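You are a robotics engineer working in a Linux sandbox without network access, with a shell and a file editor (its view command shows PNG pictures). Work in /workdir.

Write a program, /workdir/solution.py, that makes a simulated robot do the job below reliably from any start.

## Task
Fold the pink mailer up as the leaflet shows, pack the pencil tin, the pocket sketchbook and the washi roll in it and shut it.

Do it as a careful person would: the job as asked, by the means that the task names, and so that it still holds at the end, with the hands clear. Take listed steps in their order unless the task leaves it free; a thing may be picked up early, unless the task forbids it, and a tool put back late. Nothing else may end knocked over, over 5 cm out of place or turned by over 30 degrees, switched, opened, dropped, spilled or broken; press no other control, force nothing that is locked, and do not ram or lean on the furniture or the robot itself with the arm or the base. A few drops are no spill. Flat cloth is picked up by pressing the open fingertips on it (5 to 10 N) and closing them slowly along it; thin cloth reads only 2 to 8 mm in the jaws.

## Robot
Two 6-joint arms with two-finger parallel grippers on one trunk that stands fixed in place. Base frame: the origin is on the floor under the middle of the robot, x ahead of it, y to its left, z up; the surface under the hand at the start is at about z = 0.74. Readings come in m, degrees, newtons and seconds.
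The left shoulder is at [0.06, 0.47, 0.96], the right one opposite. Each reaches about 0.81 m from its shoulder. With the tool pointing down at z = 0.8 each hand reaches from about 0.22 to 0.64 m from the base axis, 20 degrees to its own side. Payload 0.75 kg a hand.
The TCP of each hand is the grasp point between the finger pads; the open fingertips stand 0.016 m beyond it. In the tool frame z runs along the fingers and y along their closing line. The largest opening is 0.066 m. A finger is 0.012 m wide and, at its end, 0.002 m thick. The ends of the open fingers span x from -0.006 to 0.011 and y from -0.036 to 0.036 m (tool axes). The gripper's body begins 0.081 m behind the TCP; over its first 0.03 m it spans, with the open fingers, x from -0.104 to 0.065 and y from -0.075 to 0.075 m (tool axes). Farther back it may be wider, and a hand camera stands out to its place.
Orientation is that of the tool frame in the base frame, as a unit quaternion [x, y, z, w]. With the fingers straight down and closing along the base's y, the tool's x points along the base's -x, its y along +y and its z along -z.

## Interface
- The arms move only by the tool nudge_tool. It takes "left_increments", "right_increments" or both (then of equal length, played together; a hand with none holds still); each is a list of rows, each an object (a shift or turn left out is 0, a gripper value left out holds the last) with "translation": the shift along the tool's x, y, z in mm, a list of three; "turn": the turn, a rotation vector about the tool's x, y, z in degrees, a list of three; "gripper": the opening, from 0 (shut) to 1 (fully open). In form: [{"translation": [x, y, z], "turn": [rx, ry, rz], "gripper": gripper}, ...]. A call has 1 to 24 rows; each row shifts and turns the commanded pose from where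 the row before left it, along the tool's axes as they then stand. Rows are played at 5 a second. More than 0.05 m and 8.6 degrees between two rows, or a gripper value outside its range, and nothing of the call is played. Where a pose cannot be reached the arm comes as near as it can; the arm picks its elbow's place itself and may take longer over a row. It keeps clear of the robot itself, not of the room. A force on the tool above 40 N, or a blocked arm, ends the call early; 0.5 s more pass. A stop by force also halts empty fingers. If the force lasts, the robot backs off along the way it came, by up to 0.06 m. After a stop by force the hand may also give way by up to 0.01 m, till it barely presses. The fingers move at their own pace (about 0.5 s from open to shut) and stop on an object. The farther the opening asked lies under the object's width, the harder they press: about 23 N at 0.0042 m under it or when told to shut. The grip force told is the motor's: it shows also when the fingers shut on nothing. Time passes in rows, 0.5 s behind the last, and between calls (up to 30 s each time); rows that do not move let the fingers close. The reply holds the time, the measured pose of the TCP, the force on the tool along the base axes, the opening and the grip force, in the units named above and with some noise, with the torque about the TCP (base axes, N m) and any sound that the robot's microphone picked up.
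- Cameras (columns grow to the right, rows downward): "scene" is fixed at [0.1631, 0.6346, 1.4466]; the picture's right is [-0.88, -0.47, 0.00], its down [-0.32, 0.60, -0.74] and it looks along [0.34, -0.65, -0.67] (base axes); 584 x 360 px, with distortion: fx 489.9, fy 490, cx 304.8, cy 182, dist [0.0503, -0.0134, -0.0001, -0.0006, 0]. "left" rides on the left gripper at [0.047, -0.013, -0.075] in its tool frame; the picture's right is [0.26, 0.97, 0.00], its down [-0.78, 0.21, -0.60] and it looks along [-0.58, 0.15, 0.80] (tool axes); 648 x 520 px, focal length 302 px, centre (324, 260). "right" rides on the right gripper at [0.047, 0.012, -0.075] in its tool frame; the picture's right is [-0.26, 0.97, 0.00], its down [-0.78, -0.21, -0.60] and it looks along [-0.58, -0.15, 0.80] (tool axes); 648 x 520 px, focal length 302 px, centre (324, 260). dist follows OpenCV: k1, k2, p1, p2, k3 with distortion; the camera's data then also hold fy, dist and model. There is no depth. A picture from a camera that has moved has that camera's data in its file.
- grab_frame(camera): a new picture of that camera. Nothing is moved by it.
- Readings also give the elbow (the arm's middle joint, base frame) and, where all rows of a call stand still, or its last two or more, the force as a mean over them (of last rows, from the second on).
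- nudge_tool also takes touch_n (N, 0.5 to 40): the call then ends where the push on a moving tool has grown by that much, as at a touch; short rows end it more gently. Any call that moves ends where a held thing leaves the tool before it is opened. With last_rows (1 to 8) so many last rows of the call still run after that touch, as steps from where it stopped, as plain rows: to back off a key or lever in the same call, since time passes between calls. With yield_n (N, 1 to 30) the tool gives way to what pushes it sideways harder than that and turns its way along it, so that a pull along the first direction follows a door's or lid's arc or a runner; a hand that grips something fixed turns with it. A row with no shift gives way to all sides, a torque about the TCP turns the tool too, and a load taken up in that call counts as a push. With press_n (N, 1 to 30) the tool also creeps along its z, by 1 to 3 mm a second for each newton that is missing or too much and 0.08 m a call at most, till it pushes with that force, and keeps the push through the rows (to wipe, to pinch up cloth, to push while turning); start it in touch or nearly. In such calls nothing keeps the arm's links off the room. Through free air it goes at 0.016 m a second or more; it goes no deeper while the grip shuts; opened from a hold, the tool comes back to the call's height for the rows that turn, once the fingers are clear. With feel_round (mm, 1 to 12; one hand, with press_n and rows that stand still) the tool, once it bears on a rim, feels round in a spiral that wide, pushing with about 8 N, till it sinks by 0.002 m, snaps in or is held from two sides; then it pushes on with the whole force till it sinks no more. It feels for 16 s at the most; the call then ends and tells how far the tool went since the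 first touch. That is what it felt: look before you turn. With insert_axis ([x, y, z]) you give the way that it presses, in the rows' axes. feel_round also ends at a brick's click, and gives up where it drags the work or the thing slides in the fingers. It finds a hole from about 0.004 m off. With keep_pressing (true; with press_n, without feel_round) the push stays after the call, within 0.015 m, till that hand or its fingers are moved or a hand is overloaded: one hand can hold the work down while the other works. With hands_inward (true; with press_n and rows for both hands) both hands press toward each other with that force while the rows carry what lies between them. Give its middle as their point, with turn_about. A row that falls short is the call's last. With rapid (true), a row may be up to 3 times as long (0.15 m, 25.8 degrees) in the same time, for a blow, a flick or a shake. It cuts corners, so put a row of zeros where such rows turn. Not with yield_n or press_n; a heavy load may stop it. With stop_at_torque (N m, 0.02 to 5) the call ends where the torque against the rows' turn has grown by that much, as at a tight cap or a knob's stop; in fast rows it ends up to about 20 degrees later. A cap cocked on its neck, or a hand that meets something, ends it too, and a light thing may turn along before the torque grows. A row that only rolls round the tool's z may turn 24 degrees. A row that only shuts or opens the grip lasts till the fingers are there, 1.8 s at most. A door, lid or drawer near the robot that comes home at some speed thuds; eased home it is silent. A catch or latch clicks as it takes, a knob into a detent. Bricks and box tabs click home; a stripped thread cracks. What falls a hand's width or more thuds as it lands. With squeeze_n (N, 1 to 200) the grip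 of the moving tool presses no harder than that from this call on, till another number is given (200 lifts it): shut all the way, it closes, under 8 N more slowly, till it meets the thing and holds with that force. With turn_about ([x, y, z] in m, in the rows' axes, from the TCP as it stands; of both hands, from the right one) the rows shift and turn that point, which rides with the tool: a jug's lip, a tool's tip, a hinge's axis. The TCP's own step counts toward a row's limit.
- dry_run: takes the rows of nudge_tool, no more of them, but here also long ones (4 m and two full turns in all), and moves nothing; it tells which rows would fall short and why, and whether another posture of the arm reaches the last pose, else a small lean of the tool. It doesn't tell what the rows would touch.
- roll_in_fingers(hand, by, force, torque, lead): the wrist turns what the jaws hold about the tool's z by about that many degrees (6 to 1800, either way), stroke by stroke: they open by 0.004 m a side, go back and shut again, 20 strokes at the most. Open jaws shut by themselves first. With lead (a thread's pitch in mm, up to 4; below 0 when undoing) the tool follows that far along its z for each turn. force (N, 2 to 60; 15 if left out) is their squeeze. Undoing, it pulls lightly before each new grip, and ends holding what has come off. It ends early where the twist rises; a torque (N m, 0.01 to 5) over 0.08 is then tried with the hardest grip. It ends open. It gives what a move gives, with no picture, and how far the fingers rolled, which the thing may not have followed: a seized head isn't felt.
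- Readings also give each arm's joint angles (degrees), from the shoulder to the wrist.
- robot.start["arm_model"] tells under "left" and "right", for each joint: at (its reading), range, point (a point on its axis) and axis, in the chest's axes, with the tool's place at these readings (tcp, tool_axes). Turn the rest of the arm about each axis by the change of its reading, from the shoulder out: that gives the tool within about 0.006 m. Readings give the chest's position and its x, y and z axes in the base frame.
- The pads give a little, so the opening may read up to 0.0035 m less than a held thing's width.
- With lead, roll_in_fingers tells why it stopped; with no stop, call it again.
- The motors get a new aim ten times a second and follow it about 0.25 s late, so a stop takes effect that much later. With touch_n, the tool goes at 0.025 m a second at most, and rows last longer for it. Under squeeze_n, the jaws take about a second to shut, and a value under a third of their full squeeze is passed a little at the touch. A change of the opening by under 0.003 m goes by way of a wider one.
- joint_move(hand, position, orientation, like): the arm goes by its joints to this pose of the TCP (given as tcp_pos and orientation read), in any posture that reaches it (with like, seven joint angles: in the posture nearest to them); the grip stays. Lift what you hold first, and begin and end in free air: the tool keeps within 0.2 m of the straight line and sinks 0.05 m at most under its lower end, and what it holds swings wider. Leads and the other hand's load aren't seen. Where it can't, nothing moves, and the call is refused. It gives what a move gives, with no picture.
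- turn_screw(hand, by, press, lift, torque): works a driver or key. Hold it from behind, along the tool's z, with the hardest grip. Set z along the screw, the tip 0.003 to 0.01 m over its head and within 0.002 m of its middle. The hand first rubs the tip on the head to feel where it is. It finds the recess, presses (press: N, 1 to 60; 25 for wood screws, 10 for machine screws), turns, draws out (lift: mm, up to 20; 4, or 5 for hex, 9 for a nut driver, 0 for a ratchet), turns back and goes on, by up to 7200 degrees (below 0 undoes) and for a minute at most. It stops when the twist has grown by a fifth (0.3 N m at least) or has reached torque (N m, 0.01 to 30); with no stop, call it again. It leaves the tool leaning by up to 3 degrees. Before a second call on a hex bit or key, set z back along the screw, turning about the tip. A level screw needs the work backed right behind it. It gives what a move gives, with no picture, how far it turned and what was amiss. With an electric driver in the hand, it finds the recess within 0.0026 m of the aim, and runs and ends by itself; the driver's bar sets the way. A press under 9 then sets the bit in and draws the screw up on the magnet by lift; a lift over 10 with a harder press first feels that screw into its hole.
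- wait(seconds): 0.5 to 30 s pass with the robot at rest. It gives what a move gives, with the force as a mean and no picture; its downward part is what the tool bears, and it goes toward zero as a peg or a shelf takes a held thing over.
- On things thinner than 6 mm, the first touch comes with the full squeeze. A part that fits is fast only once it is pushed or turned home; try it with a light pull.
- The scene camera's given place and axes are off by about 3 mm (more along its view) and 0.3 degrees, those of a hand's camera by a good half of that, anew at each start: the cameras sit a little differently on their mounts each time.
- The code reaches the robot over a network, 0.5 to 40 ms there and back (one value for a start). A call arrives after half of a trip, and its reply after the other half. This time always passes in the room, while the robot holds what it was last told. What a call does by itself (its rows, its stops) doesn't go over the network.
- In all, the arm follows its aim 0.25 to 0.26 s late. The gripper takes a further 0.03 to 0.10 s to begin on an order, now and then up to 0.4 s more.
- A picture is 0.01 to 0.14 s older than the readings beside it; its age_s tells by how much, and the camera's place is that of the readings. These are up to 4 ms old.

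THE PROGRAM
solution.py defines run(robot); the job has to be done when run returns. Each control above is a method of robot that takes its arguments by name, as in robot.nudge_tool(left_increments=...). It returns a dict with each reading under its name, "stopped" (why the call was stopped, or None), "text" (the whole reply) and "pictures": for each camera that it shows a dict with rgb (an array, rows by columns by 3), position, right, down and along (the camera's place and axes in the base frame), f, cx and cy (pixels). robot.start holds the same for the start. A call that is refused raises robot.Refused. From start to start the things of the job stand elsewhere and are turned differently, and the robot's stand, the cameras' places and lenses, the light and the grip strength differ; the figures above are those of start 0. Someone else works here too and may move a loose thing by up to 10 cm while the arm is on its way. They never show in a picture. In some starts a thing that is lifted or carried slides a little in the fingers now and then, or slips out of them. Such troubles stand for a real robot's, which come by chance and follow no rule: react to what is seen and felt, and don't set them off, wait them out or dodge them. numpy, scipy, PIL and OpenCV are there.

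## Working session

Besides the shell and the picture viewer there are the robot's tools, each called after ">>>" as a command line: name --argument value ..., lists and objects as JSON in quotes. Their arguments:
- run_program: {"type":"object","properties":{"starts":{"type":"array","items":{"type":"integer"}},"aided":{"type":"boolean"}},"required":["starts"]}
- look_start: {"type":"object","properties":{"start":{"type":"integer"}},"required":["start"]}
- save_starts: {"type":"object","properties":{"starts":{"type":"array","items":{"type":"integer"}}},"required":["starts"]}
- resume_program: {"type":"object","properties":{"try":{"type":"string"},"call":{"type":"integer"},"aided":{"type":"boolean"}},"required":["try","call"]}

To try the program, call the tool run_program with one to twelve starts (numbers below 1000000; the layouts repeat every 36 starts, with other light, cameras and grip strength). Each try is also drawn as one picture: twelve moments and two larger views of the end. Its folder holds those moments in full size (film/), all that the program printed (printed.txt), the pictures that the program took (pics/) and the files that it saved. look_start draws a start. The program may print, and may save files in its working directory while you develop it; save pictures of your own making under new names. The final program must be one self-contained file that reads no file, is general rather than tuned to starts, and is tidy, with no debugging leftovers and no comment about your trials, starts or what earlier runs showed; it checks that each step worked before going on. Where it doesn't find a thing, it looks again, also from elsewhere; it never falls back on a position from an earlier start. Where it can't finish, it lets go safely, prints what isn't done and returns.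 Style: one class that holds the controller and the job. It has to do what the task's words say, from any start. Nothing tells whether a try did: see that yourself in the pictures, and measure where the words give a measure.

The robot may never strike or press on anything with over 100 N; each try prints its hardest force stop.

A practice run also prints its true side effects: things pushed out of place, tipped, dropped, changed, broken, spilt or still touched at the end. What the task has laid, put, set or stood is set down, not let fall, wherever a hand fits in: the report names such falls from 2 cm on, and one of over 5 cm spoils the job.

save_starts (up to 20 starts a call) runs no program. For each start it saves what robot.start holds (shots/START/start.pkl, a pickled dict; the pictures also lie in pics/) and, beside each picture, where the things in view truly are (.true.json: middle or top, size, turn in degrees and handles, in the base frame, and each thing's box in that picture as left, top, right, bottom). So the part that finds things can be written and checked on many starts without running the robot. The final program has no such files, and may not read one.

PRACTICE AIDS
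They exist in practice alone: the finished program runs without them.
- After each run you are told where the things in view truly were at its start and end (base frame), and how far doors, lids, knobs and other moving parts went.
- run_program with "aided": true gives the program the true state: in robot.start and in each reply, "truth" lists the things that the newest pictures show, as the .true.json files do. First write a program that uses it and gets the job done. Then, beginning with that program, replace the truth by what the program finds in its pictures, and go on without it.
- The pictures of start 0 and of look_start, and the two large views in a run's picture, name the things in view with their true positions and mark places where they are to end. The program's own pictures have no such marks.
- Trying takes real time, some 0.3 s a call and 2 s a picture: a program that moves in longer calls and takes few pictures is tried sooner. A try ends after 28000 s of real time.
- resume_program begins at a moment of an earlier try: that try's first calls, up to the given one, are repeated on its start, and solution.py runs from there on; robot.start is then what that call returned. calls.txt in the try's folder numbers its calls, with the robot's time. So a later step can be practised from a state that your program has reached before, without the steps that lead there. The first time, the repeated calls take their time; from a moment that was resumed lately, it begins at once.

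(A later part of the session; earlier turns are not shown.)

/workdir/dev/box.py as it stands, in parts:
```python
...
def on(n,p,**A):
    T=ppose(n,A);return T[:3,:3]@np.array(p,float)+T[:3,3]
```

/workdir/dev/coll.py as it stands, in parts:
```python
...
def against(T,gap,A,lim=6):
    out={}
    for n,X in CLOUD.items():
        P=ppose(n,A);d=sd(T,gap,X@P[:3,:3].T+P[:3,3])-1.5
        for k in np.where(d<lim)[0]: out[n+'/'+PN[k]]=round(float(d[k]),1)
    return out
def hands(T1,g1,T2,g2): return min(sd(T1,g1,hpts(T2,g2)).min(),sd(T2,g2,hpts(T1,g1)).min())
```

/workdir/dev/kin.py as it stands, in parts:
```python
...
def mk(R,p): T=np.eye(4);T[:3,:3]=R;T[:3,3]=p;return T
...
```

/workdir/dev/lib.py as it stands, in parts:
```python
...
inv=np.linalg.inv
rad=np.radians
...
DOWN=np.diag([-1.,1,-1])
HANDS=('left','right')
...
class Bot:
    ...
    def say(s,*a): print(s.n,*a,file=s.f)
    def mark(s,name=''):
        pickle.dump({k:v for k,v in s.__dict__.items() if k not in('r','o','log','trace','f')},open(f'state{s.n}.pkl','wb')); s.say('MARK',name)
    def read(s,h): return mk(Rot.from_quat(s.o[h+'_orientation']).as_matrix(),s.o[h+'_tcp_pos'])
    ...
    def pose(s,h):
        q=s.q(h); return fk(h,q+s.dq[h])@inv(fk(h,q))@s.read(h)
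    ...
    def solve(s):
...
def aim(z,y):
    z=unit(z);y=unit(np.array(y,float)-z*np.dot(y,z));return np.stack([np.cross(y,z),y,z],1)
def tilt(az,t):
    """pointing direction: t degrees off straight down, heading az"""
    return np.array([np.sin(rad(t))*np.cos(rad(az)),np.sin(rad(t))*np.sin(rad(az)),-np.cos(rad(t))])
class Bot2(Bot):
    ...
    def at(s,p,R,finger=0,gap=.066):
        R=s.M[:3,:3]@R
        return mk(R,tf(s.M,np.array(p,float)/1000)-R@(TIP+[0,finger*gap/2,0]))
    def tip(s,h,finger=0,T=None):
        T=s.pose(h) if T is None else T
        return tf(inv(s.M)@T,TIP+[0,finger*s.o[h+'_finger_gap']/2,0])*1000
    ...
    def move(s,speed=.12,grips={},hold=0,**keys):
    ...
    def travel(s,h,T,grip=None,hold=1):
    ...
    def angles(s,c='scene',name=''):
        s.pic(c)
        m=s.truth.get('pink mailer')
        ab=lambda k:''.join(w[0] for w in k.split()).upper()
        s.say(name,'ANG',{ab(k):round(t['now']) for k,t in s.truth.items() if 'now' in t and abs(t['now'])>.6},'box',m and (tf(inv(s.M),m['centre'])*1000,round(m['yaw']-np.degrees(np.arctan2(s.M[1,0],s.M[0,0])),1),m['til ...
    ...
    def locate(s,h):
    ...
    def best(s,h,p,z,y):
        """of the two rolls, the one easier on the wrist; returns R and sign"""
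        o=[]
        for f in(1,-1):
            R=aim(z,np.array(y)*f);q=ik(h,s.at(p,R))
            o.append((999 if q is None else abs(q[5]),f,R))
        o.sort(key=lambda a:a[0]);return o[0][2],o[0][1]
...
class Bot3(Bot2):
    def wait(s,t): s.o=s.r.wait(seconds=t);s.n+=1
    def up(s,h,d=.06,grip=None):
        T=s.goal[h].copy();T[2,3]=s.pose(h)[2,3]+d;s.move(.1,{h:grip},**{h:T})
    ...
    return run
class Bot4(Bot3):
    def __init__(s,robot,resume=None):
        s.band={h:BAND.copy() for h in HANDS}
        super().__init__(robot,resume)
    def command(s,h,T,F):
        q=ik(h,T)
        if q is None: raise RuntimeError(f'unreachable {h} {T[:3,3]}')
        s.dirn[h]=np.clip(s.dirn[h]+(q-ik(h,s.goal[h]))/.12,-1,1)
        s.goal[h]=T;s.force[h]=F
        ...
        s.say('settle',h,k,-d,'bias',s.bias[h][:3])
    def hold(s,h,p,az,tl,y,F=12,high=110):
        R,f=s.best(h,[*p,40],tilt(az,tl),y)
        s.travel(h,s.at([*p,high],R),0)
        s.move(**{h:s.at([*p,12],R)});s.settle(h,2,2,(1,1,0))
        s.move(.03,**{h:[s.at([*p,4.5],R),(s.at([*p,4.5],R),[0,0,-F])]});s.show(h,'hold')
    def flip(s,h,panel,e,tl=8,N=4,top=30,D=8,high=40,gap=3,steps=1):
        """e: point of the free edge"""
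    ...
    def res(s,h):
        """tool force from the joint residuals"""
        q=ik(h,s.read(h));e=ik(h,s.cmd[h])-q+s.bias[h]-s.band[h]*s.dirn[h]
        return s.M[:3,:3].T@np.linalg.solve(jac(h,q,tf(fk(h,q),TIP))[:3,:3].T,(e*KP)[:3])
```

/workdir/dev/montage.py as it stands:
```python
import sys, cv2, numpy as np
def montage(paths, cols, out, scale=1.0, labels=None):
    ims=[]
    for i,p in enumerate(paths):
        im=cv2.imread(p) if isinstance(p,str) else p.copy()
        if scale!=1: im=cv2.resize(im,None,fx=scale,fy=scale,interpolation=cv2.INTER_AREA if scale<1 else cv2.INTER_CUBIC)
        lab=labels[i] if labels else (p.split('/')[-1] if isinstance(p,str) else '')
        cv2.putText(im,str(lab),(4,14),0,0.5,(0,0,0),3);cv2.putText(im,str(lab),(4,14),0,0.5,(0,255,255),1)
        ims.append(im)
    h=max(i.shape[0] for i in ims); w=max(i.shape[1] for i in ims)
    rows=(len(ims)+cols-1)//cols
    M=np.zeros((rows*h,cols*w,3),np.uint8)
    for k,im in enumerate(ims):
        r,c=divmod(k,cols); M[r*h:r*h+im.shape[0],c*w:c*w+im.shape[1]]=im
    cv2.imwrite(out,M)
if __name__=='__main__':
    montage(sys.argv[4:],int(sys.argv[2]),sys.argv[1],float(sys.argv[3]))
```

```bash
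cd /workdir; python3 - <<'EOF'
s=open('dev/lib.py').read()
s=s.replace("""    def hold(s,h,p,az,tl,y,F=12,high=110):
        R,f=s.best(h,[*p,40],tilt(az,tl),y)
""","""    def box(s,h,T=None): return CO.mm(inv(s.M)@(s.goal[h] if T is None else T))
    def near(s,A=None):
        g={h:round(s.o[h+'_finger_gap']*1000) for h in HANDS};T={h:s.box(h,s.pose(h)) for h in HANDS}
        s.say('near',round(CO.hands(T['left'],g['left'],T['right'],g['right'])),*([CO.against(T[h],g[h],A,3) for h in HANDS] if A is not None else []))
    def A(s): return {''.join(w[0] for w in k.split()).upper():t['now'] for k,t in s.truth.items() if 'now' in t}
    def hold(s,h,p,az,tl,y,F=12,high=110):
        R=aim(tilt(az,tl),y)
""")
s=s.replace("class Bot4(Bot3):","import coll as CO\nclass Bot4(Bot3):")
open('dev/lib.py','w').write(s)
EOF
cat > solution.py <<'EOF'
import sys; sys.path.insert(0,'/workdir/dev')
from lib import *
@guarded
def run(robot,box):
        b=Bot4(robot,('011_start29',36));box.append(b)
        b.up('right',.08);b.up('left',.05);b.locate('right')
        b.travel('right',mk(DOWN,[.33,-.3,.95]))
        b.hold('left',(-38,28),0,24,[0,-1,0],14)
        X=22;tl=8
        RR,f=b.flip('right','FW',(X,-114.3),N=8,top=40,steps=2,high=90);b.near(b.A())
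        b.move(.05,right=[b.at([X,-108,45],RR,f),b.at([X,-122,20],RR,f)]);b.angles('right','rel')
        X=65
        b.move(right=[b.at([X,-121,20],RR,f),b.at([X,-119,4],RR,f)])
        b.mark('rel')
        dn=np.array([0,np.sin(rad(tl+5)),-np.cos(rad(tl+5))])
        def P(a,pre=1):
            p=on('FW',[X,-114.3,0],FW=a)+dn*11 if a<80 else on('FW',[X,-103.3,0],FW=a)
            return (b.at(p+[0,3,0],RR,f),[0,pre*(3 if a<60 else 1.5),0])
        cur=12
        b.move(.03,right=P(12))
        def go(a,hold=1,pre=1):
            nonlocal cur
            b.move(.06,right=[P(x,pre) for x in np.linspace(cur,a,12)],hold=hold);cur=a
        for top,w in ((95,0),(95,10),(95,30),(95,90),(120,0),(135,0),(150,0)):
            go(top);b.say((top,w),'F',b.res('right'),b.tip('right',f),b.tip('left'));b.angles('right');b.near(b.A())
            assert b.A()['FW']>80
            while w>0: b.wait(min(w,30));w-=30
            go(top*.35,pre=0);b.angles('right','released');b.mark()
EOF
```

```text
(no output)
```

>>> resume_program --try "011_start29" --call 36 --aided true

```text
start 29: the program ran to its end; ended at 270 s after 55 calls; force stops 0; side effects: parcel is still touched; picture: runs/022_start29/film.png
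truly, at the start (base frame, m): pink mailer middle [0.366, -0.065, 0.741], turned -102.0 degrees; pencil tin middle [0.52, 0.273, 0.754], turned -90.0 degrees; pink mailer inside top [0.37, -0.066, 0.743], turned -102.0 degrees; pocket sketchbook middle [0.367, 0.285, 0.754], turned -11.0 degrees; washi roll middle [0.445, 0.279, 0.754], turned -95.0 degrees; pink mailer front wall middle [0.286, -0.048, 0.741], turned to 0.0 degrees (shut 90.0, open 0.0); pink mailer back wall middle [0.448, -0.083, 0.741], turned to -0.0 degrees (shut 90.0, open 0.0); pink mailer right outer wall middle [0.342, -0.178, 0.741], turned to -0.0 degrees (shut 90.0, open 0.0); pink mailer right front ear middle [0.265, -0.148, 0.741], turned to -0.0 degrees (shut 90.0, open 0.0); order board middle [0.445, 0.279, 0.745], turned -95.0 degrees; pink mailer left front ear middle [0.308, 0.052, 0.741], turned to -0.0 degrees (shut 90.0, open 0.0); pink mailer left outer wall middle [0.39, 0.047, 0.741], turned to -0.0 degrees (shut 90.0, open 0.0); pink mailer right back ear middle [0.425, -0.182, 0.741], turned to 0.0 degrees (shut 90.0, open 0.0); pink mailer right wall top middle [0.335, -0.212, 0.741], turned to -0.0 degrees (shut 90.0, open 0.0); pink mailer left back ear middle [0.468, 0.018, 0.741], turned to 0.0 degrees (shut 90.0, open 0.0); pink mailer left wall top middle [0.398, 0.081, 0.741], turned to -0.0 degrees (shut 90.0, open 0.0)
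truly, at the end (base frame, m): pink mailer middle [0.37, -0.065, 0.741], turned -98.0 degrees; pencil tin middle [0.52, 0.273, 0.754], turned -90.0 degrees; pink mailer inside top [0.374, -0.065, 0.743], turned -98.0 degrees; pocket sketchbook middle [0.367, 0.285, 0.754], turned -11.0 degrees; washi roll middle [0.445, 0.279, 0.754], turned -95.0 degrees; pink mailer right front ear middle [0.295, -0.158, 0.77], turned to -0.6 degrees (shut 90.0, open 0.0); pink mailer front wall middle [0.309, -0.056, 0.771], turned to 71.6 degrees (shut 90.0, open 0.0); pink mailer left outer wall middle [0.385, 0.049, 0.742], turned to 0.0 degrees (shut 90.0, open 0.0); pink mailer back wall middle [0.452, -0.076, 0.741], turned to 0.0 degrees (shut 90.0, open 0.0); pink mailer left back ear middle [0.464, 0.026, 0.742], turned to 0.1 degrees (shut 90.0, open 0.0); pink mailer left front ear middle [0.323, 0.045, 0.77], turned to -0.6 degrees (shut 90.0, open 0.0); pink mailer right outer wall middle [0.354, -0.179, 0.742], turned to 0.0 degrees (shut 90.0, open 0.0); pink mailer left wall top middle [0.39, 0.084, 0.742], turned to -0.0 degrees (shut 90.0, open 0.0); pink mailer left inner wall middle [0.394, 0.118, 0.742], turned to -0.0 degrees (shut 90.0, open 0.0); pink mailer lid middle [0.533, -0.087, 0.742], turned to -0.0 degrees (shut 90.0, open 0.0); pink mailer left lid wing middle [0.545, 0.007, 0.742], turned to 0.0 degrees (shut 90.0, open 0.0)
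truly, parts that move: pink mailer front wall turns from 90 (shut) to 0 (open) degrees: 0 at the start, 0 to 139.1 on the way, 71.6 at the end; pink mailer back wall turns from 90 (shut) to 0 (open) degrees: -0 at the start, -0 to 0.2 on the way, 0 at the end; pink mailer right outer wall turns from 90 (shut) to 0 (open) degrees: -0 at the start, -0 to 0.4 on the way, 0 at the end; pink mailer right front ear turns from 90 (shut) to 0 (open) degrees: -0 at the start, -7.3 to -0 on the way, -0.6 at the end; pink mailer left front ear turns from 90 (shut) to 0 (open) degrees: -0 at the start, -7.3 to -0 on the way, -0.6 at the end; pink mailer left outer wall turns from 90 (shut) to 0 (open) degrees: -0 at the start, -0 to 0.1 on the way, 0 at the end; pink mailer right back ear turns from 90 (shut) to 0 (open) degrees: 0 at the start, 0 to 0 on the way, 0 at the end; pink mailer right wall top turns from 90 (shut) to 0 (open) degrees: -0 at the start, -0 to -0 on the way, -0 at the end
```

```bash
cd /workdir; ./o
```

```text
39 locate 128 132 [-0.77 -2.67] 1.17
44 settle left 1 [0.52 1. 0. ] bias [ 0. 1.13 -0.8 ]
45 hold left tip [-38.32 28.81 4.76] err [-0.32 0.81 0.26] F [-0.1 1.1 14.9] gap 0.0
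47 settle right 0 [ 0.43 -1. 0. ] bias [ 0. 0.29 -0.07]
49 flip [ 23.19 -118.17 -0.25] [ 22.46 -112.59 0.07]
50 [ 25.07 -108.67 16.49] F [-0.65 7.83 1.25] [-38.43 29.1 4.93]
51 ANG {'FW': 16} box (([4.12, 3.08, 2. ]), (0.6), 0)
52 [ 26.35 -99.44 35.13] F [-4.08 8.05 -3.7 ] [-38.41 28.95 4.83]
53 ANG {'FW': 35} box (([4.92, 4.25, 1. ]), (1.6), 0)
54 near 20 {'base/f+': 0.4, 'base/f-': 0.4} {'FW/f+': -0.5}
56 rel ANG {'FW': 13} box (([4.92, 4.25, 1. ]), (1.6), 0)
57 MARK rel
59 (95, 0) F [-1.07 4.18 -1.65] [ 64.18 -50.48 53.41] [-38.34 29.55 4.62]
60 ANG {'FW': 84} box (([4.92, 4.25, 1. ]), (2.6), 0)
60 near 21 {'base/f+': 0.5, 'base/f-': 0.2} {'FW/f+': -2.7}
62 released ANG {'FW': 41} box (([4.92, 4.25, 1. ]), (2.6), 0)
62 MARK 
63 (95, 10) F [-3.94 5.2 -3.93] [ 64.09 -49.54 53.54] [-38.34 29.55 4.62]
64 ANG {'FW': 85} box (([4.92, 4.25, 1. ]), (2.6), 0)
64 near 21 {'base/f+': 0.5, 'base/f-': 0.2} {'FW/f+': -2.6}
67 released ANG {'FW': 50} box (([4.74, 5.23, 1. ]), (2.6), 0)
67 MARK 
68 (95, 30) F [-4.84 4.92 -4.93] [ 64.97 -47.69 54.05] [-38.34 29.65 4.64]
69 ANG {'FW': 87} box (([4.74, 5.23, 1. ]), (2.6), 0)
69 near 22 {'base/f+': 0.6, 'base/f-': 0.2} {'FW/f+': -2.4}
72 released ANG {'FW': 51} box (([4.74, 5.23, 1. ]), (2.6), 0)
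72 MARK 
73 (95, 90) F [-4.77 5.42 -4.6 ] [ 64.11 -48.77 53.62] [-38.37 29.85 4.64]
74 ANG {'FW': 86} box (([4.74, 5.23, 1. ]), (2.6), 0)
74 near 22 {'base/f+': 0.8, 'base/f-': 0.2} {'FW/f+': -2.2}
79 released ANG {'FW': 51} box (([5.54, 6.4 , 1. ]), (2.6), 0)
79 MARK 
80 (120, 0) F [-1.7 3.85 -2.91] [ 62.6 -27.32 48.22] [-38.37 30.39 4.73]
81 ANG {'FW': 109} box (([5.54, 6.4 , 1. ]), (2.6), 0)
81 near 19 {'base/f+': 0.5, 'base/f-': 0.3} {'FW/f+': -2.6}
83 released ANG {'FW': 56} box (([5.54, 6.4 , 1. ]), (2.6), 0)
83 MARK 
84 (135, 0) F [1.06 2.08 0.47] [ 63.25 -15.94 39.14] [-38.37 30.39 4.73]
85 ANG {'FW': 126} box (([5.54, 6.4 , 1. ]), (2.6), 0)
85 near 16 {'base/f+': 0.5, 'base/f-': 0.3} {'FW/f+': -2.7}
87 released ANG {'FW': 64} box (([5.54, 6.4 , 1. ]), (2.6), 0)
87 MARK 
88 (150, 0) F [-4.65 6.46 -8.29] [61.8 -8.25 32.61] [-38.47 30.37 4.73]
89 ANG {'RFE': -7, 'FW': 139, 'LFE': -7} box (([5.54, 6.4 , 1. ]), (2.6), 0)
89 near 12 {'base/f+': 0.5, 'base/f-': 0.4} {'FW/f+': -1.6}
91 released ANG {'FW': 72} box (([5.54, 6.4 , 1. ]), (2.6), 0)
91 MARK 
```

```bash
cd /workdir; ls runs/022_start29/pics | grep png | tr '\n' ' '; python3 - <<'EOF'
import sys,glob; sys.path.insert(0,'dev')
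from montage import montage
fs=sorted(glob.glob('runs/022_start29/pics/*.png'))
montage([fs[3],fs[4],fs[-1],sorted(glob.glob('runs/022_start29/film/*'))[-1]],2,'view/a.png',1.0)
EOF
```

```text
047_right.png 050_right.png 066_right.png 068_right.png 072_right.png 077_right.png 079_right.png 082_right.png 086_right.png 089_right.png 093_right.png 095_right.png 103_right.png 105_right.png 107_right.png 109_right.png 112_right.png 114_right.png 116_right.png 
```

View /workdir/view/a.png

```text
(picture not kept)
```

```bash
mkdir -p /workdir/src; cd /workdir; cat > src/a_geom.py <<'EOF'
"""Folds the roll-end mailer, packs it and shuts it. Lengths are in mm, angles in degrees, forces in N.

Box frame: origin under the middle of the base, x to the right side wall, y to the lid, z up.
"""
import functools
import itertools
from collections import namedtuple

import cv2
import numpy as np
from scipy.spatial import ConvexHull
from scipy.spatial.transform import Rotation

inv, norm = np.linalg.inv, np.linalg.norm
X, Y, Z = np.eye(3)
Halt = RuntimeError

# ---------------------------------------------------------------- the robot

HANDS = ('left', 'right')
OTHER = {'left': 'right', 'right': 'left'}
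SIDE = {'left': -1, 'right': 1}
SHOULDER = {'left': np.array([60., 470, 960]), 'right': np.array([60., -470, 960])}
SENSE = {'left': np.array([-1., 1, 1, -1, 1, -1]), 'right': np.ones(6)}
UPPER_ARM, BEND, FOREARM, HAND = np.hypot(300, 60), np.arctan2(60, 300), 300., 199.7
LIMITS = np.array([[-170, -100, 36, -168, 14, -170], [170, 68, 172, 168, 102, 170]], float)
DEAD_BAND = np.array([.2, .82, .42, .2, .28, .25])
STIFFNESS = np.array([1150, 4600, 4000, 900, 1100, 200.])  # N mm a degree
TIP, OPEN = np.array([4., 0, 16]), 66.
TABLE, PLATFORM = 740., (170., 833.)


def unit(v):
    return np.asarray(v, float) / norm(v)


def spin(axis, angle):
    return Rotation.from_rotvec(np.asarray(axis, float) * angle, degrees=True).as_matrix()


def rotvec(R):
    return Rotation.from_matrix(R).as_rotvec(degrees=True)


def frame(R=np.eye(3), p=0):
    T = np.eye(4)
    T[:3, :3], T[:3, 3] = R, p
    return T


def planar(x, y, yaw, z=TABLE):
    return frame(spin(Z, yaw), [x, y, z])


def heading(v):
    return np.degrees(np.arctan2(v[1], v[0]))


def wrap(angle, period=360):
    return (angle + period / 2) % period - period / 2


def apply(T, points):
    return np.asarray(points, float) @ T[:3, :3].T + T[:3, 3]


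def between(A, B, t):
    return frame(A[:3, :3] @ spin(rotvec(A[:3, :3].T @ B[:3, :3]), t), A[:3, 3] + (B[:3, 3] - A[:3, 3]) * t)


def apart(A, B):
    """Distance and angle between two poses."""
    return norm(A[:3, 3] - B[:3, 3]), np.degrees(np.arccos(np.clip((np.sum(A[:3, :3] * B[:3, :3]) - 1) / 2, -1, 1)))


def pointing(azimuth, tilt):
    """The direction that is tilt off straight down, toward azimuth."""
    a, t = np.radians([azimuth, tilt])
    return np.array([np.sin(t) * np.cos(a), np.sin(t) * np.sin(a), -np.cos(t)])


def aim(along, closing):
    z = unit(along)
    y = unit(closing - z * np.dot(closing, z))
    return np.stack([np.cross(y, z), y, z], 1)


def basic(k, angle):
    R = np.eye(3)
    i, j = (k + 1) % 3, (k + 2) % 3
    R[i, i] = R[j, j] = np.cos(angle)
    R[j, i] = np.sin(angle)
    R[i, j] = -R[j, i]
    return R


def chain(hand, q):
    """Joint axes, a point on each, and the tool's pose."""
    a = np.radians(q) * SENSE[hand]
    turret = basic(2, a[0])
    elbow = SHOULDER[hand] + turret @ basic(1, a[1]) @ [60, 0, 300]
    fore = turret @ basic(1, a[1] + a[2] - np.pi / 2)
    wrist = elbow + fore[:, 0] * FOREARM
    rolled = fore @ basic(0, a[3])
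    last = rolled @ basic(1, a[4]) @ basic(0, a[5])
    axes = np.array([Z, turret[:, 1], turret[:, 1], fore[:, 0], rolled[:, 1], last[:, 0]]) * SENSE[hand][:, None]
    points = np.array([SHOULDER[hand], SHOULDER[hand], elbow, wrist, wrist, wrist])
    return axes, points, frame(last @ basic(1, np.pi / 2), wrist + last[:, 0] * HAND)


def forward(hand, q):
    return chain(hand, q)[2]


def inverse(hand, T):
    """Joint angles for a tool pose; out of reach the elbow comes out straight, which lies beyond LIMITS."""
    last = T[:3, :3] @ basic(1, -np.pi / 2)
    w = T[:3, 3] - last[:, 0] * HAND - SHOULDER[hand]
    bend = np.arccos(np.clip((w @ w - UPPER_ARM ** 2 - FOREARM ** 2) / (2 * UPPER_ARM * FOREARM), -1, 1))
    a0, a2 = np.arctan2(w[1], w[0]), bend + BEND
    a1 = (np.arctan2(np.hypot(w[0], w[1]), w[2]) - BEND
          - np.arctan2(FOREARM * np.sin(bend), UPPER_ARM + FOREARM * np.cos(bend)))
    W = (basic(2, a0) @ basic(1, a1 + a2 - np.pi / 2)).T @ last
    wrist = np.arctan2(W[1, 0], -W[2, 0]), np.arccos(np.clip(W[0, 0], -1, 1)), np.arctan2(W[0, 1], W[0, 2])
    return np.degrees([a0, a1, a2, *wrist]) * SENSE[hand]


def tip_jacobian(hand, q):
    axes, points, T = chain(hand, q)
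    return np.cross(axes, apply(T, TIP) - points).T


def corners(xs, ys, zs):
    return np.array(list(itertools.product(xs, ys, zs)), float)


@functools.lru_cache(None)
def gripper(gap):
    """The hand as convex parts, the two fingers first: for each its planes and points along its edges."""
    g = gap / 2
    shapes = [np.r_[corners((-1.5, 9.5), (s * g, s * (g + 2.5)), (16,)),
                    corners((-27, 29), (s * (g + 4), s * (g + 25)), (-45, -72))] for s in (1, -1)]
    shapes += [corners((-26, 28), (-75, 75), (-99, -73)), corners((-34, 34), (-32, 32), (-230, -80)),
               corners((-110, -35), (-24, 24), (-137, -95)), corners((30, 63), (-26, 26), (-97, -68))]
    parts = []
    for shape in shapes:
        planes = np.unique(ConvexHull(shape).equations.round(5), axis=0)
        lies = np.abs(shape @ planes[:, :3].T + planes[:, 3]) < .01
        edges = [np.linspace(shape[i], shape[j], int(norm(shape[i] - shape[j]) / 16) + 2)
                 for i, j in itertools.combinations(range(len(shape)), 2) if (lies[i] & lies[j]).sum() >= 2]
        parts.append((planes, np.unique(np.concatenate(edges).round(2), axis=0)))
    return parts


def hand_points(T, gap, parts=slice(None)):
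    return apply(T, np.concatenate([points for _, points in gripper(round(gap))[parts]]))


def hand_distance(T, gap, cloud, parts=slice(None)):
    """How far the points of a cloud stay from the hand; below 0 inside it."""
    local = (cloud - T[:3, 3]) @ T[:3, :3]
    local = local[(np.abs(local - [-20, 0, -105]) < [135, 120, 165]).all(1)].T
    return min((planes[:, :3] @ local + planes[:, 3:]).max(0).min(initial=40) for planes, _ in gripper(round(gap))[parts])


# ---------------------------------------------------------------- the mailer

Panel = namedtuple('Panel', 'parent hinge out outline')
CARD = 3.
KEEPS = .6  # the share of a fold that the card keeps once it has been held for a while


def blank():
    """The panels of the flat blank: parent, a point of the crease, the way out from it, and the outline."""
    def both(half):
        return half + [(-x, y) for x, y in half[::-1]]

    def placed(outline, sx, sy=1):
        return [(x * sx, y * sy) for x, y in outline]

    ear = [(80, 54.5), (123, 54.5), (127.1, 58), (127.1, 96.3), (102.7, 110.7), (80, 112.4)]
    wing = [(72, 116), (84, 119.3), (97.3, 126.6), (112.4, 140.7), (125.8, 159), (125.8, 188.3), (72, 207.7)]
    panels = {'base': (None, (0, 0), Y, both([(83.2, -51.5), (83.2, 51.5)])),
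              'front wall': ('base', (0, -51.5), -Y, both([(80, -51.5), (80, -114.3)])),
              'back wall': ('base', (0, 51.5), Y, both([(80, 51.5), (80, 114.6)])),
              'lid': ('back wall', (0, 114.6), Y, both([(72, 114.6), (72, 214.4)])),
              'tuck flap': ('lid', (0, 214.4), Y, both([(67.3, 214.4), (67.3, 252), (64.4, 261), (57.7, 267.3), (49, 270.5)]))}
    for side, s in SIDE.items():
        for name, parent, x, outline in (
                ('front ear', 'front wall', 80, placed(ear, s, -1)),
                ('back ear', 'back wall', 80, placed(ear, s)),
                ('lid wing', 'lid', 72, placed(wing, s)),
                ('outer wall', 'base', 83.2, placed([(83.2, -53), (146.4, -53), (146.4, 53), (83.2, 53)], s)),
                ('wall top', f'{side} outer wall', 146.4, placed([(146.4, -48.5), (153.1, -48.7), (153.1, 48.7), (146.4, 48.5)], s)),
                ('inner wall', f'{side} wall top', 153.1, placed([(153.1, -48.7), (214, -45.9), (214, 45.9), (153.1, 48.7)], s))):
            panels[f'{side} {name}'] = (parent, (x * s, 0), X * s, outline)
    return {name: Panel(parent, np.array([*hinge, CARD / 2]), out, np.array(outline, float))
            for name, (parent, hinge, out, outline) in panels.items()}


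PANELS = blank()
CREASES = list(PANELS)[1:]


def panel_poses(fold):
    """For each panel the map from the flat blank into the box frame."""
    poses = {'base': np.eye(4)}
    for name in CREASES:
        panel = PANELS[name]
        R = spin(np.cross(panel.out, Z), fold[name])
        poses[name] = poses[panel.parent] @ frame(R, panel.hinge - R @ panel.hinge)
    return poses


@functools.lru_cache(None)
def panel_points(name):
    outline = PANELS[name].outline
    rim = [np.linspace(a, b, int(norm(a - b) / 5) + 2)[:-1] for a, b in zip(outline, np.roll(outline, -1, 0))]
    grid = corners(*[np.arange(lo, hi, 11) for lo, hi in zip(outline.min(0), outline.max(0))], [1])
    points = np.concatenate(rim + [grid[(grid @ ConvexHull(outline).equations.T).max(1) < -3, :2]])
    return np.c_[points, np.full(len(points), CARD / 2)]


def card_points(fold, without=()):
    """Points of the panels that stand clear of the table."""
    poses = panel_poses(fold)
    points = np.concatenate([apply(poses[name], panel_points(name)) for name in CREASES if name not in without])
    return points[points[:, 2] > 5]


Way = namedtuple('Way', 'pose gap force fold')


def way(tip, R, gap=0., finger=0, force=(0, 0, 0), fold=None):
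    """A waypoint in the box frame, by the tip of one finger (1, -1) or the point between the tips (0)."""
    return Way(frame(R, tip - R @ (TIP + Y * finger * gap / 2)), gap, np.array(force, float), fold or {})


def shifted(w, by):
    return w._replace(pose=frame(p=by) @ w.pose, force=np.zeros(3))


def sole(R, gap=0.):
    """How far the lowest corner of a fingertip (of both, if shut) lies under the tip's middle."""
    return 5 * abs(R[2, 0]) + (0 if gap else 2.5 * abs(R[2, 1]))


EOF
cat > src/b_motion.py <<'EOF'
class Packer:
    """Controller and job."""

    def __init__(self, robot):
        self.robot, self.now = robot, robot.start
        self.offsets = {h: np.zeros(6) for h in HANDS}
        self.mount = {h: np.eye(4) for h in HANDS}
        self.bias = {h: np.array([0, .17, -.07, 0, 0, 0]) for h in HANDS}
        self.box = np.eye(4)
        self.fold = dict.fromkeys(CREASES, 0.)
        self.rear = np.inf
        self.holding = None
        self.commanded, self.goal, self.force, self.going, self.gap = {}, {}, {}, {}, {}
        self.take_readings()

    # ------------------------------------------------------------ moving

    def joints(self, hand):
        return np.delete(np.array(self.now[f'{hand}_joint angles'], float), 2)

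    def reading(self, hand):
        return frame(Rotation.from_quat(self.now[f'{hand}_orientation']).as_matrix(), np.array(self.now[f'{hand}_tcp_pos']) * 1000)

    def correction(self, hand, q, offsets):
        return forward(hand, q + offsets) @ inv(forward(hand, q))

    def pose(self, hand):
        """Where the tool truly is."""
        return self.correction(hand, self.joints(hand), self.offsets[hand]) @ self.reading(hand)

    def opening(self, hand):
        return max(0., self.now[f'{hand}_finger_gap'] * 1000)

    def here(self, hand):
        return Way(inv(self.box) @ self.goal[hand], self.gap[hand], self.box[:3, :3].T @ self.force[hand], {})

    def miss(self, hand):
        """From the fingertips' goal to where they are, in the box frame."""
        return self.box[:3, :3].T @ (apply(self.pose(hand), TIP) - apply(self.goal[hand], TIP))

    def take_readings(self):
        for hand in HANDS:
            self.commanded[hand], self.goal[hand] = self.reading(hand), self.pose(hand)
            self.force[hand], self.going[hand] = np.zeros(3), np.zeros(6)
            self.gap.setdefault(hand, OPEN)

    def command(self, hand, T, force):
        """The pose to ask for so that the soft joints bring the tool to T, pushing with that force."""
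        q = inverse(hand, T)
        self.going[hand] = np.clip(self.going[hand] + (q - inverse(hand, self.goal[hand])) / .12, -1, 1)
        self.goal[hand], self.force[hand] = T, force
        return forward(hand, q - self.offsets[hand] - self.bias[hand] + DEAD_BAND * self.going[hand]
                       + tip_jacobian(hand, q).T @ force / STIFFNESS)

    def rows(self, hand, ways, speed):
        rows = []
        for w in ways:
            A, B, gap = self.goal[hand], self.box @ w.pose, self.gap[hand]
            start, end = self.force[hand], self.box[:3, :3] @ w.force
            far, turn = apart(A, B)
            swing = np.abs(inverse(hand, B) - inverse(hand, A)).max()
            n = int(np.ceil(max(far / speed * 5, turn / 7, swing / 10, .01)))
            for t in np.arange(1, n + 1) / n:
                last, asked = self.commanded[hand], self.command(hand, between(A, B, t), start + (end - start) * t)
                cuts = int(max(np.array(apart(last, asked)) / [49, 8.5])) + 1
                step = inv(last) @ between(last, asked, 1 / cuts)
                for _ in range(cuts):
                    shift = self.commanded[hand][:3, :3].T @ (asked[:3, 3] - last[:3, 3]) / cuts
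                    self.commanded[hand] = self.commanded[hand] @ frame(step[:3, :3], shift)
                    rows.append({'translation': shift.tolist(), 'turn': rotvec(step[:3, :3]).tolist(),
                                 'gripper': float(np.clip((gap + (w.gap - gap) * t) / OPEN, 0, 1))})
            self.gap[hand] = w.gap
        return rows

    def move(self, paths, speed=120., rest=0, **options):
        """Plays waypoints, for one hand or both."""
        rows = {hand: self.rows(hand, ways, speed) for hand, ways in paths.items()}
        count = max(map(len, rows.values())) + rest
        for first in range(0, count, 24):
            part = {f'{hand}_increments': [own[i] if i < len(own) else {} for i in range(first, min(count, first + 24))]
                    for hand, own in rows.items()}
            self.now = self.robot.nudge_tool(**part, **options)
            if self.now['stopped']:
                self.take_readings()
                raise Halt(self.now['stopped'])

    def wait(self, seconds):
        self.now = self.robot.wait(seconds=seconds)

    def settle(self, hand, within=1.2, tries=3, weights=(1, 1, 1)):
        """Takes out the error that the friction of the first three joints leaves."""
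        for _ in range(tries):
            miss = self.miss(hand) * weights
            if norm(miss) < within:
                return
            J = tip_jacobian(hand, inverse(hand, self.goal[hand]))[:, :3]
            errors = np.linalg.solve(J, self.box[:3, :3] @ -miss)
            for j in np.flatnonzero(norm(J, axis=0) * np.abs(errors) > .5):
                slack = 1 - self.going[hand][j] * np.sign(errors[j])
                self.going[hand][j] += np.sign(errors[j]) * min(slack, 1.5)
                if slack < .6:
                    self.bias[hand][j] = np.clip(self.bias[hand][j] - .9 * np.degrees(errors[j]), -1.5, 1.5)
            self.move({hand: [self.here(hand)]})

    # ------------------------------------------------------------ planning

    def reach(self, hand, w):
        """How far a waypoint keeps from the joints' limits, the robot's platform, the leaflet and the table."""
        T = self.box @ w.pose
        q = inverse(hand, T)
        room = min((q - LIMITS[0]).min(), (LIMITS[1] - q).min())
        if room < -10:
            return room
        points = hand_points(T, w.gap)
        return min(room, np.maximum(points[:, 0] - PLATFORM[0], points[:, 2] - PLATFORM[1]).min() - 14,
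                   np.maximum(self.rear + .3 * (points[:, 2] - TABLE) - points[:, 0], points[:, 2] - TABLE - 275).min(),
                   hand_points(w.pose, w.gap, slice(2, None))[:, 2].min() - 8)

    def arm_points(self, hand, w):
        """Points of the hand and of its forearm, with a margin."""
        elbow, wrist = apply(inv(self.box), chain(hand, inverse(hand, self.box @ w.pose))[1][2:4])
        forearm = np.linspace(wrist, elbow, 12)[:, None] + np.r_[np.eye(3), -np.eye(3)] * 38
        return np.r_[hand_points(w.pose, w.gap), forearm.reshape(-1, 3)]

    def clearance(self, hand, ways, touching=(), floor=-np.inf):
        """The least room along a stroke; the fingers may meet the panels that they work on."""
        room = np.inf
        for w in ways:
            room = min(room, self.reach(hand, w))
            if room <= floor:
                return room
        for w in ways:
            fold = {**self.fold, **w.fold}
            room = min(room, hand_distance(w.pose, w.gap, card_points(fold), slice(2, None)) - 5,
                       hand_distance(w.pose, w.gap, card_points(fold, touching), slice(2)) + 2)
            if room <= floor:
                break
        return room

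    def ranked(self, hand, strokes, touching=(), enough=10.):
        """Strokes with their room, the roomiest first; among those with enough, the earlier one."""
        rated, floor = [], -8.
        for stroke in strokes:
            room = min(enough, self.clearance(hand, stroke, touching, floor))
            if room > floor:
                rated.append((room, stroke))
                floor = max(floor, room - 6)
        return sorted(rated, key=lambda pair: -pair[0])

    def plan_hold(self, hand, spots, cloud, enough=10.):
        """A pose for pressing on the card with shut fingers, clear of the cloud."""
        best, floor = None, -8.
        cloud = cloud[np.unique((cloud / 5).round() @ [1e6, 1e3, 1], return_index=True)[1]]
        inward = 90 + 90 * SIDE[hand]
        for spot, tilt, turn, roll in itertools.product(spots, (24, 32, 16, 40, 8, 48), (0, 15, -15, 30, -30, 50, -50, 75, -75), range(0, 360, 30)):
            R = aim(pointing(inward + turn, tilt), spin(Z, roll) @ X)
            w = way(np.array([*spot[:2], CARD + sole(R)]), R)
            room = min(enough, self.reach(hand, w))
            if room > floor:
                room = min(room, hand_distance(w.pose, 0, cloud), self.reach(hand, shifted(w, -R[:, 2] * 70)))
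            if room > floor:
                best, floor = w, room
                if room >= enough:
                    break
        return floor, best

    def plan(self, hand, strokes, spots, touching=()):
        """The best pair of a stroke for one hand and a hold for the other."""
        best = -8., None, None
        for room, stroke in self.ranked(hand, strokes, touching)[:8]:
            if room <= best[0] + 1:
                break
            swept = np.concatenate([self.arm_points(hand, w) for w in stroke])
            margin = swept[::3, None] + np.r_[np.eye(3), -np.eye(3)] * 8
            cloud = np.concatenate([margin.reshape(-1, 3)] + [card_points({**self.fold, **w.fold}) for w in stroke])
            free, hold = self.plan_hold(OTHER[hand], spots, cloud, room)
            if free > best[0]:
                best = free, stroke, hold
        if best[1] is None:
            raise Halt('no room for the hands')
        self.say('plan', hand, round(best[0], 1))
        return best[1:]

    def parked(self, hand):
        return Way(inv(self.box) @ frame(aim(-Z, Y), [330, -330 * SIDE[hand], 1020]), self.gap[hand], np.zeros(3), {})

    def travel(self, hand, to):
        """Goes by the joints to a waypoint in free air, round the card and the other hand."""
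        def leg(a, b):
            qa, qb = inverse(hand, self.box @ a.pose), inverse(hand, self.box @ b.pose)
            n = int(max(np.abs(qb - qa).max() / 9.5, *(np.array(apart(a.pose, b.pose)) / [32, 6.6]))) + 1
            return [Way(inv(self.box) @ forward(hand, qa + (qb - qa) * t), a.gap + (b.gap - a.gap) * t, np.zeros(3), {})
                    for t in np.arange(1, n + 1) / n]

        def room(w):
            return min(self.reach(hand, w) + 12, hand_distance(w.pose, w.gap, cloud), hand_points(w.pose, w.gap)[:, 2].min() - 10)

        start = self.here(hand)
        cloud = np.r_[card_points(self.fold), self.arm_points(OTHER[hand], self.here(OTHER[hand]))]
        outward = unit(self.box[:3, :3].T @ (SHOULDER[hand] - self.box[:3, 3]) * [1, 1, 0])
        lifts = [[]] + [[Z * up + outward * out] for up, out in ((60, 10), (120, 40), (60, 90), (170, 90))]
        needed = min(14, room(start) - 1, room(to) - 1)
        best = -np.inf, None
        for via, a, b in sorted(itertools.product(([], [self.parked(hand)]), lifts, lifts),
                                key=lambda r: 250 * len(r[0]) + sum(map(norm, r[1] + r[2]))):
            stops = [start] + [shifted(start, s) for s in a] + via + [shifted(to, s) for s in b] + [to]
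            path, least = sum(map(leg, stops[:-1], stops[1:]), []), np.inf
            for w in path:
                least = min(least, room(w))
                if least <= best[0]:
                    break
            best = max(best, (least, path), key=lambda pair: pair[0])
            if least >= needed:
                break
        self.say('travel', hand, round(best[0]), round(needed), len(best[1]))
        self.move({hand: best[1]}, 200, rest=1)

    # ------------------------------------------------------------ holding the card down

    def hold(self, hand, w, force=14.):
        back = -w.pose[:3, 2] + Z
        self.travel(hand, shifted(w, back * 40))
        self.move({hand: [shifted(w, back * 5)]})
        self.settle(hand, 2.5, 2, (1, 1, 0))
        self.move({hand: [w, w._replace(force=-Z * force)]}, 30)
        self.holding = hand

    def let_go(self):
        if self.holding:
            hand, self.holding = self.holding, None
            self.goal[hand] = self.pose(hand)
            w = self.here(hand)
            self.move({hand: [shifted(w, Z * 2), shifted(w, Z * 10)]}, 30)
            self.move({hand: [shifted(w, (Z - w.pose[:3, 2]) * 40)]})

EOF
```

```text
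(no output)
```

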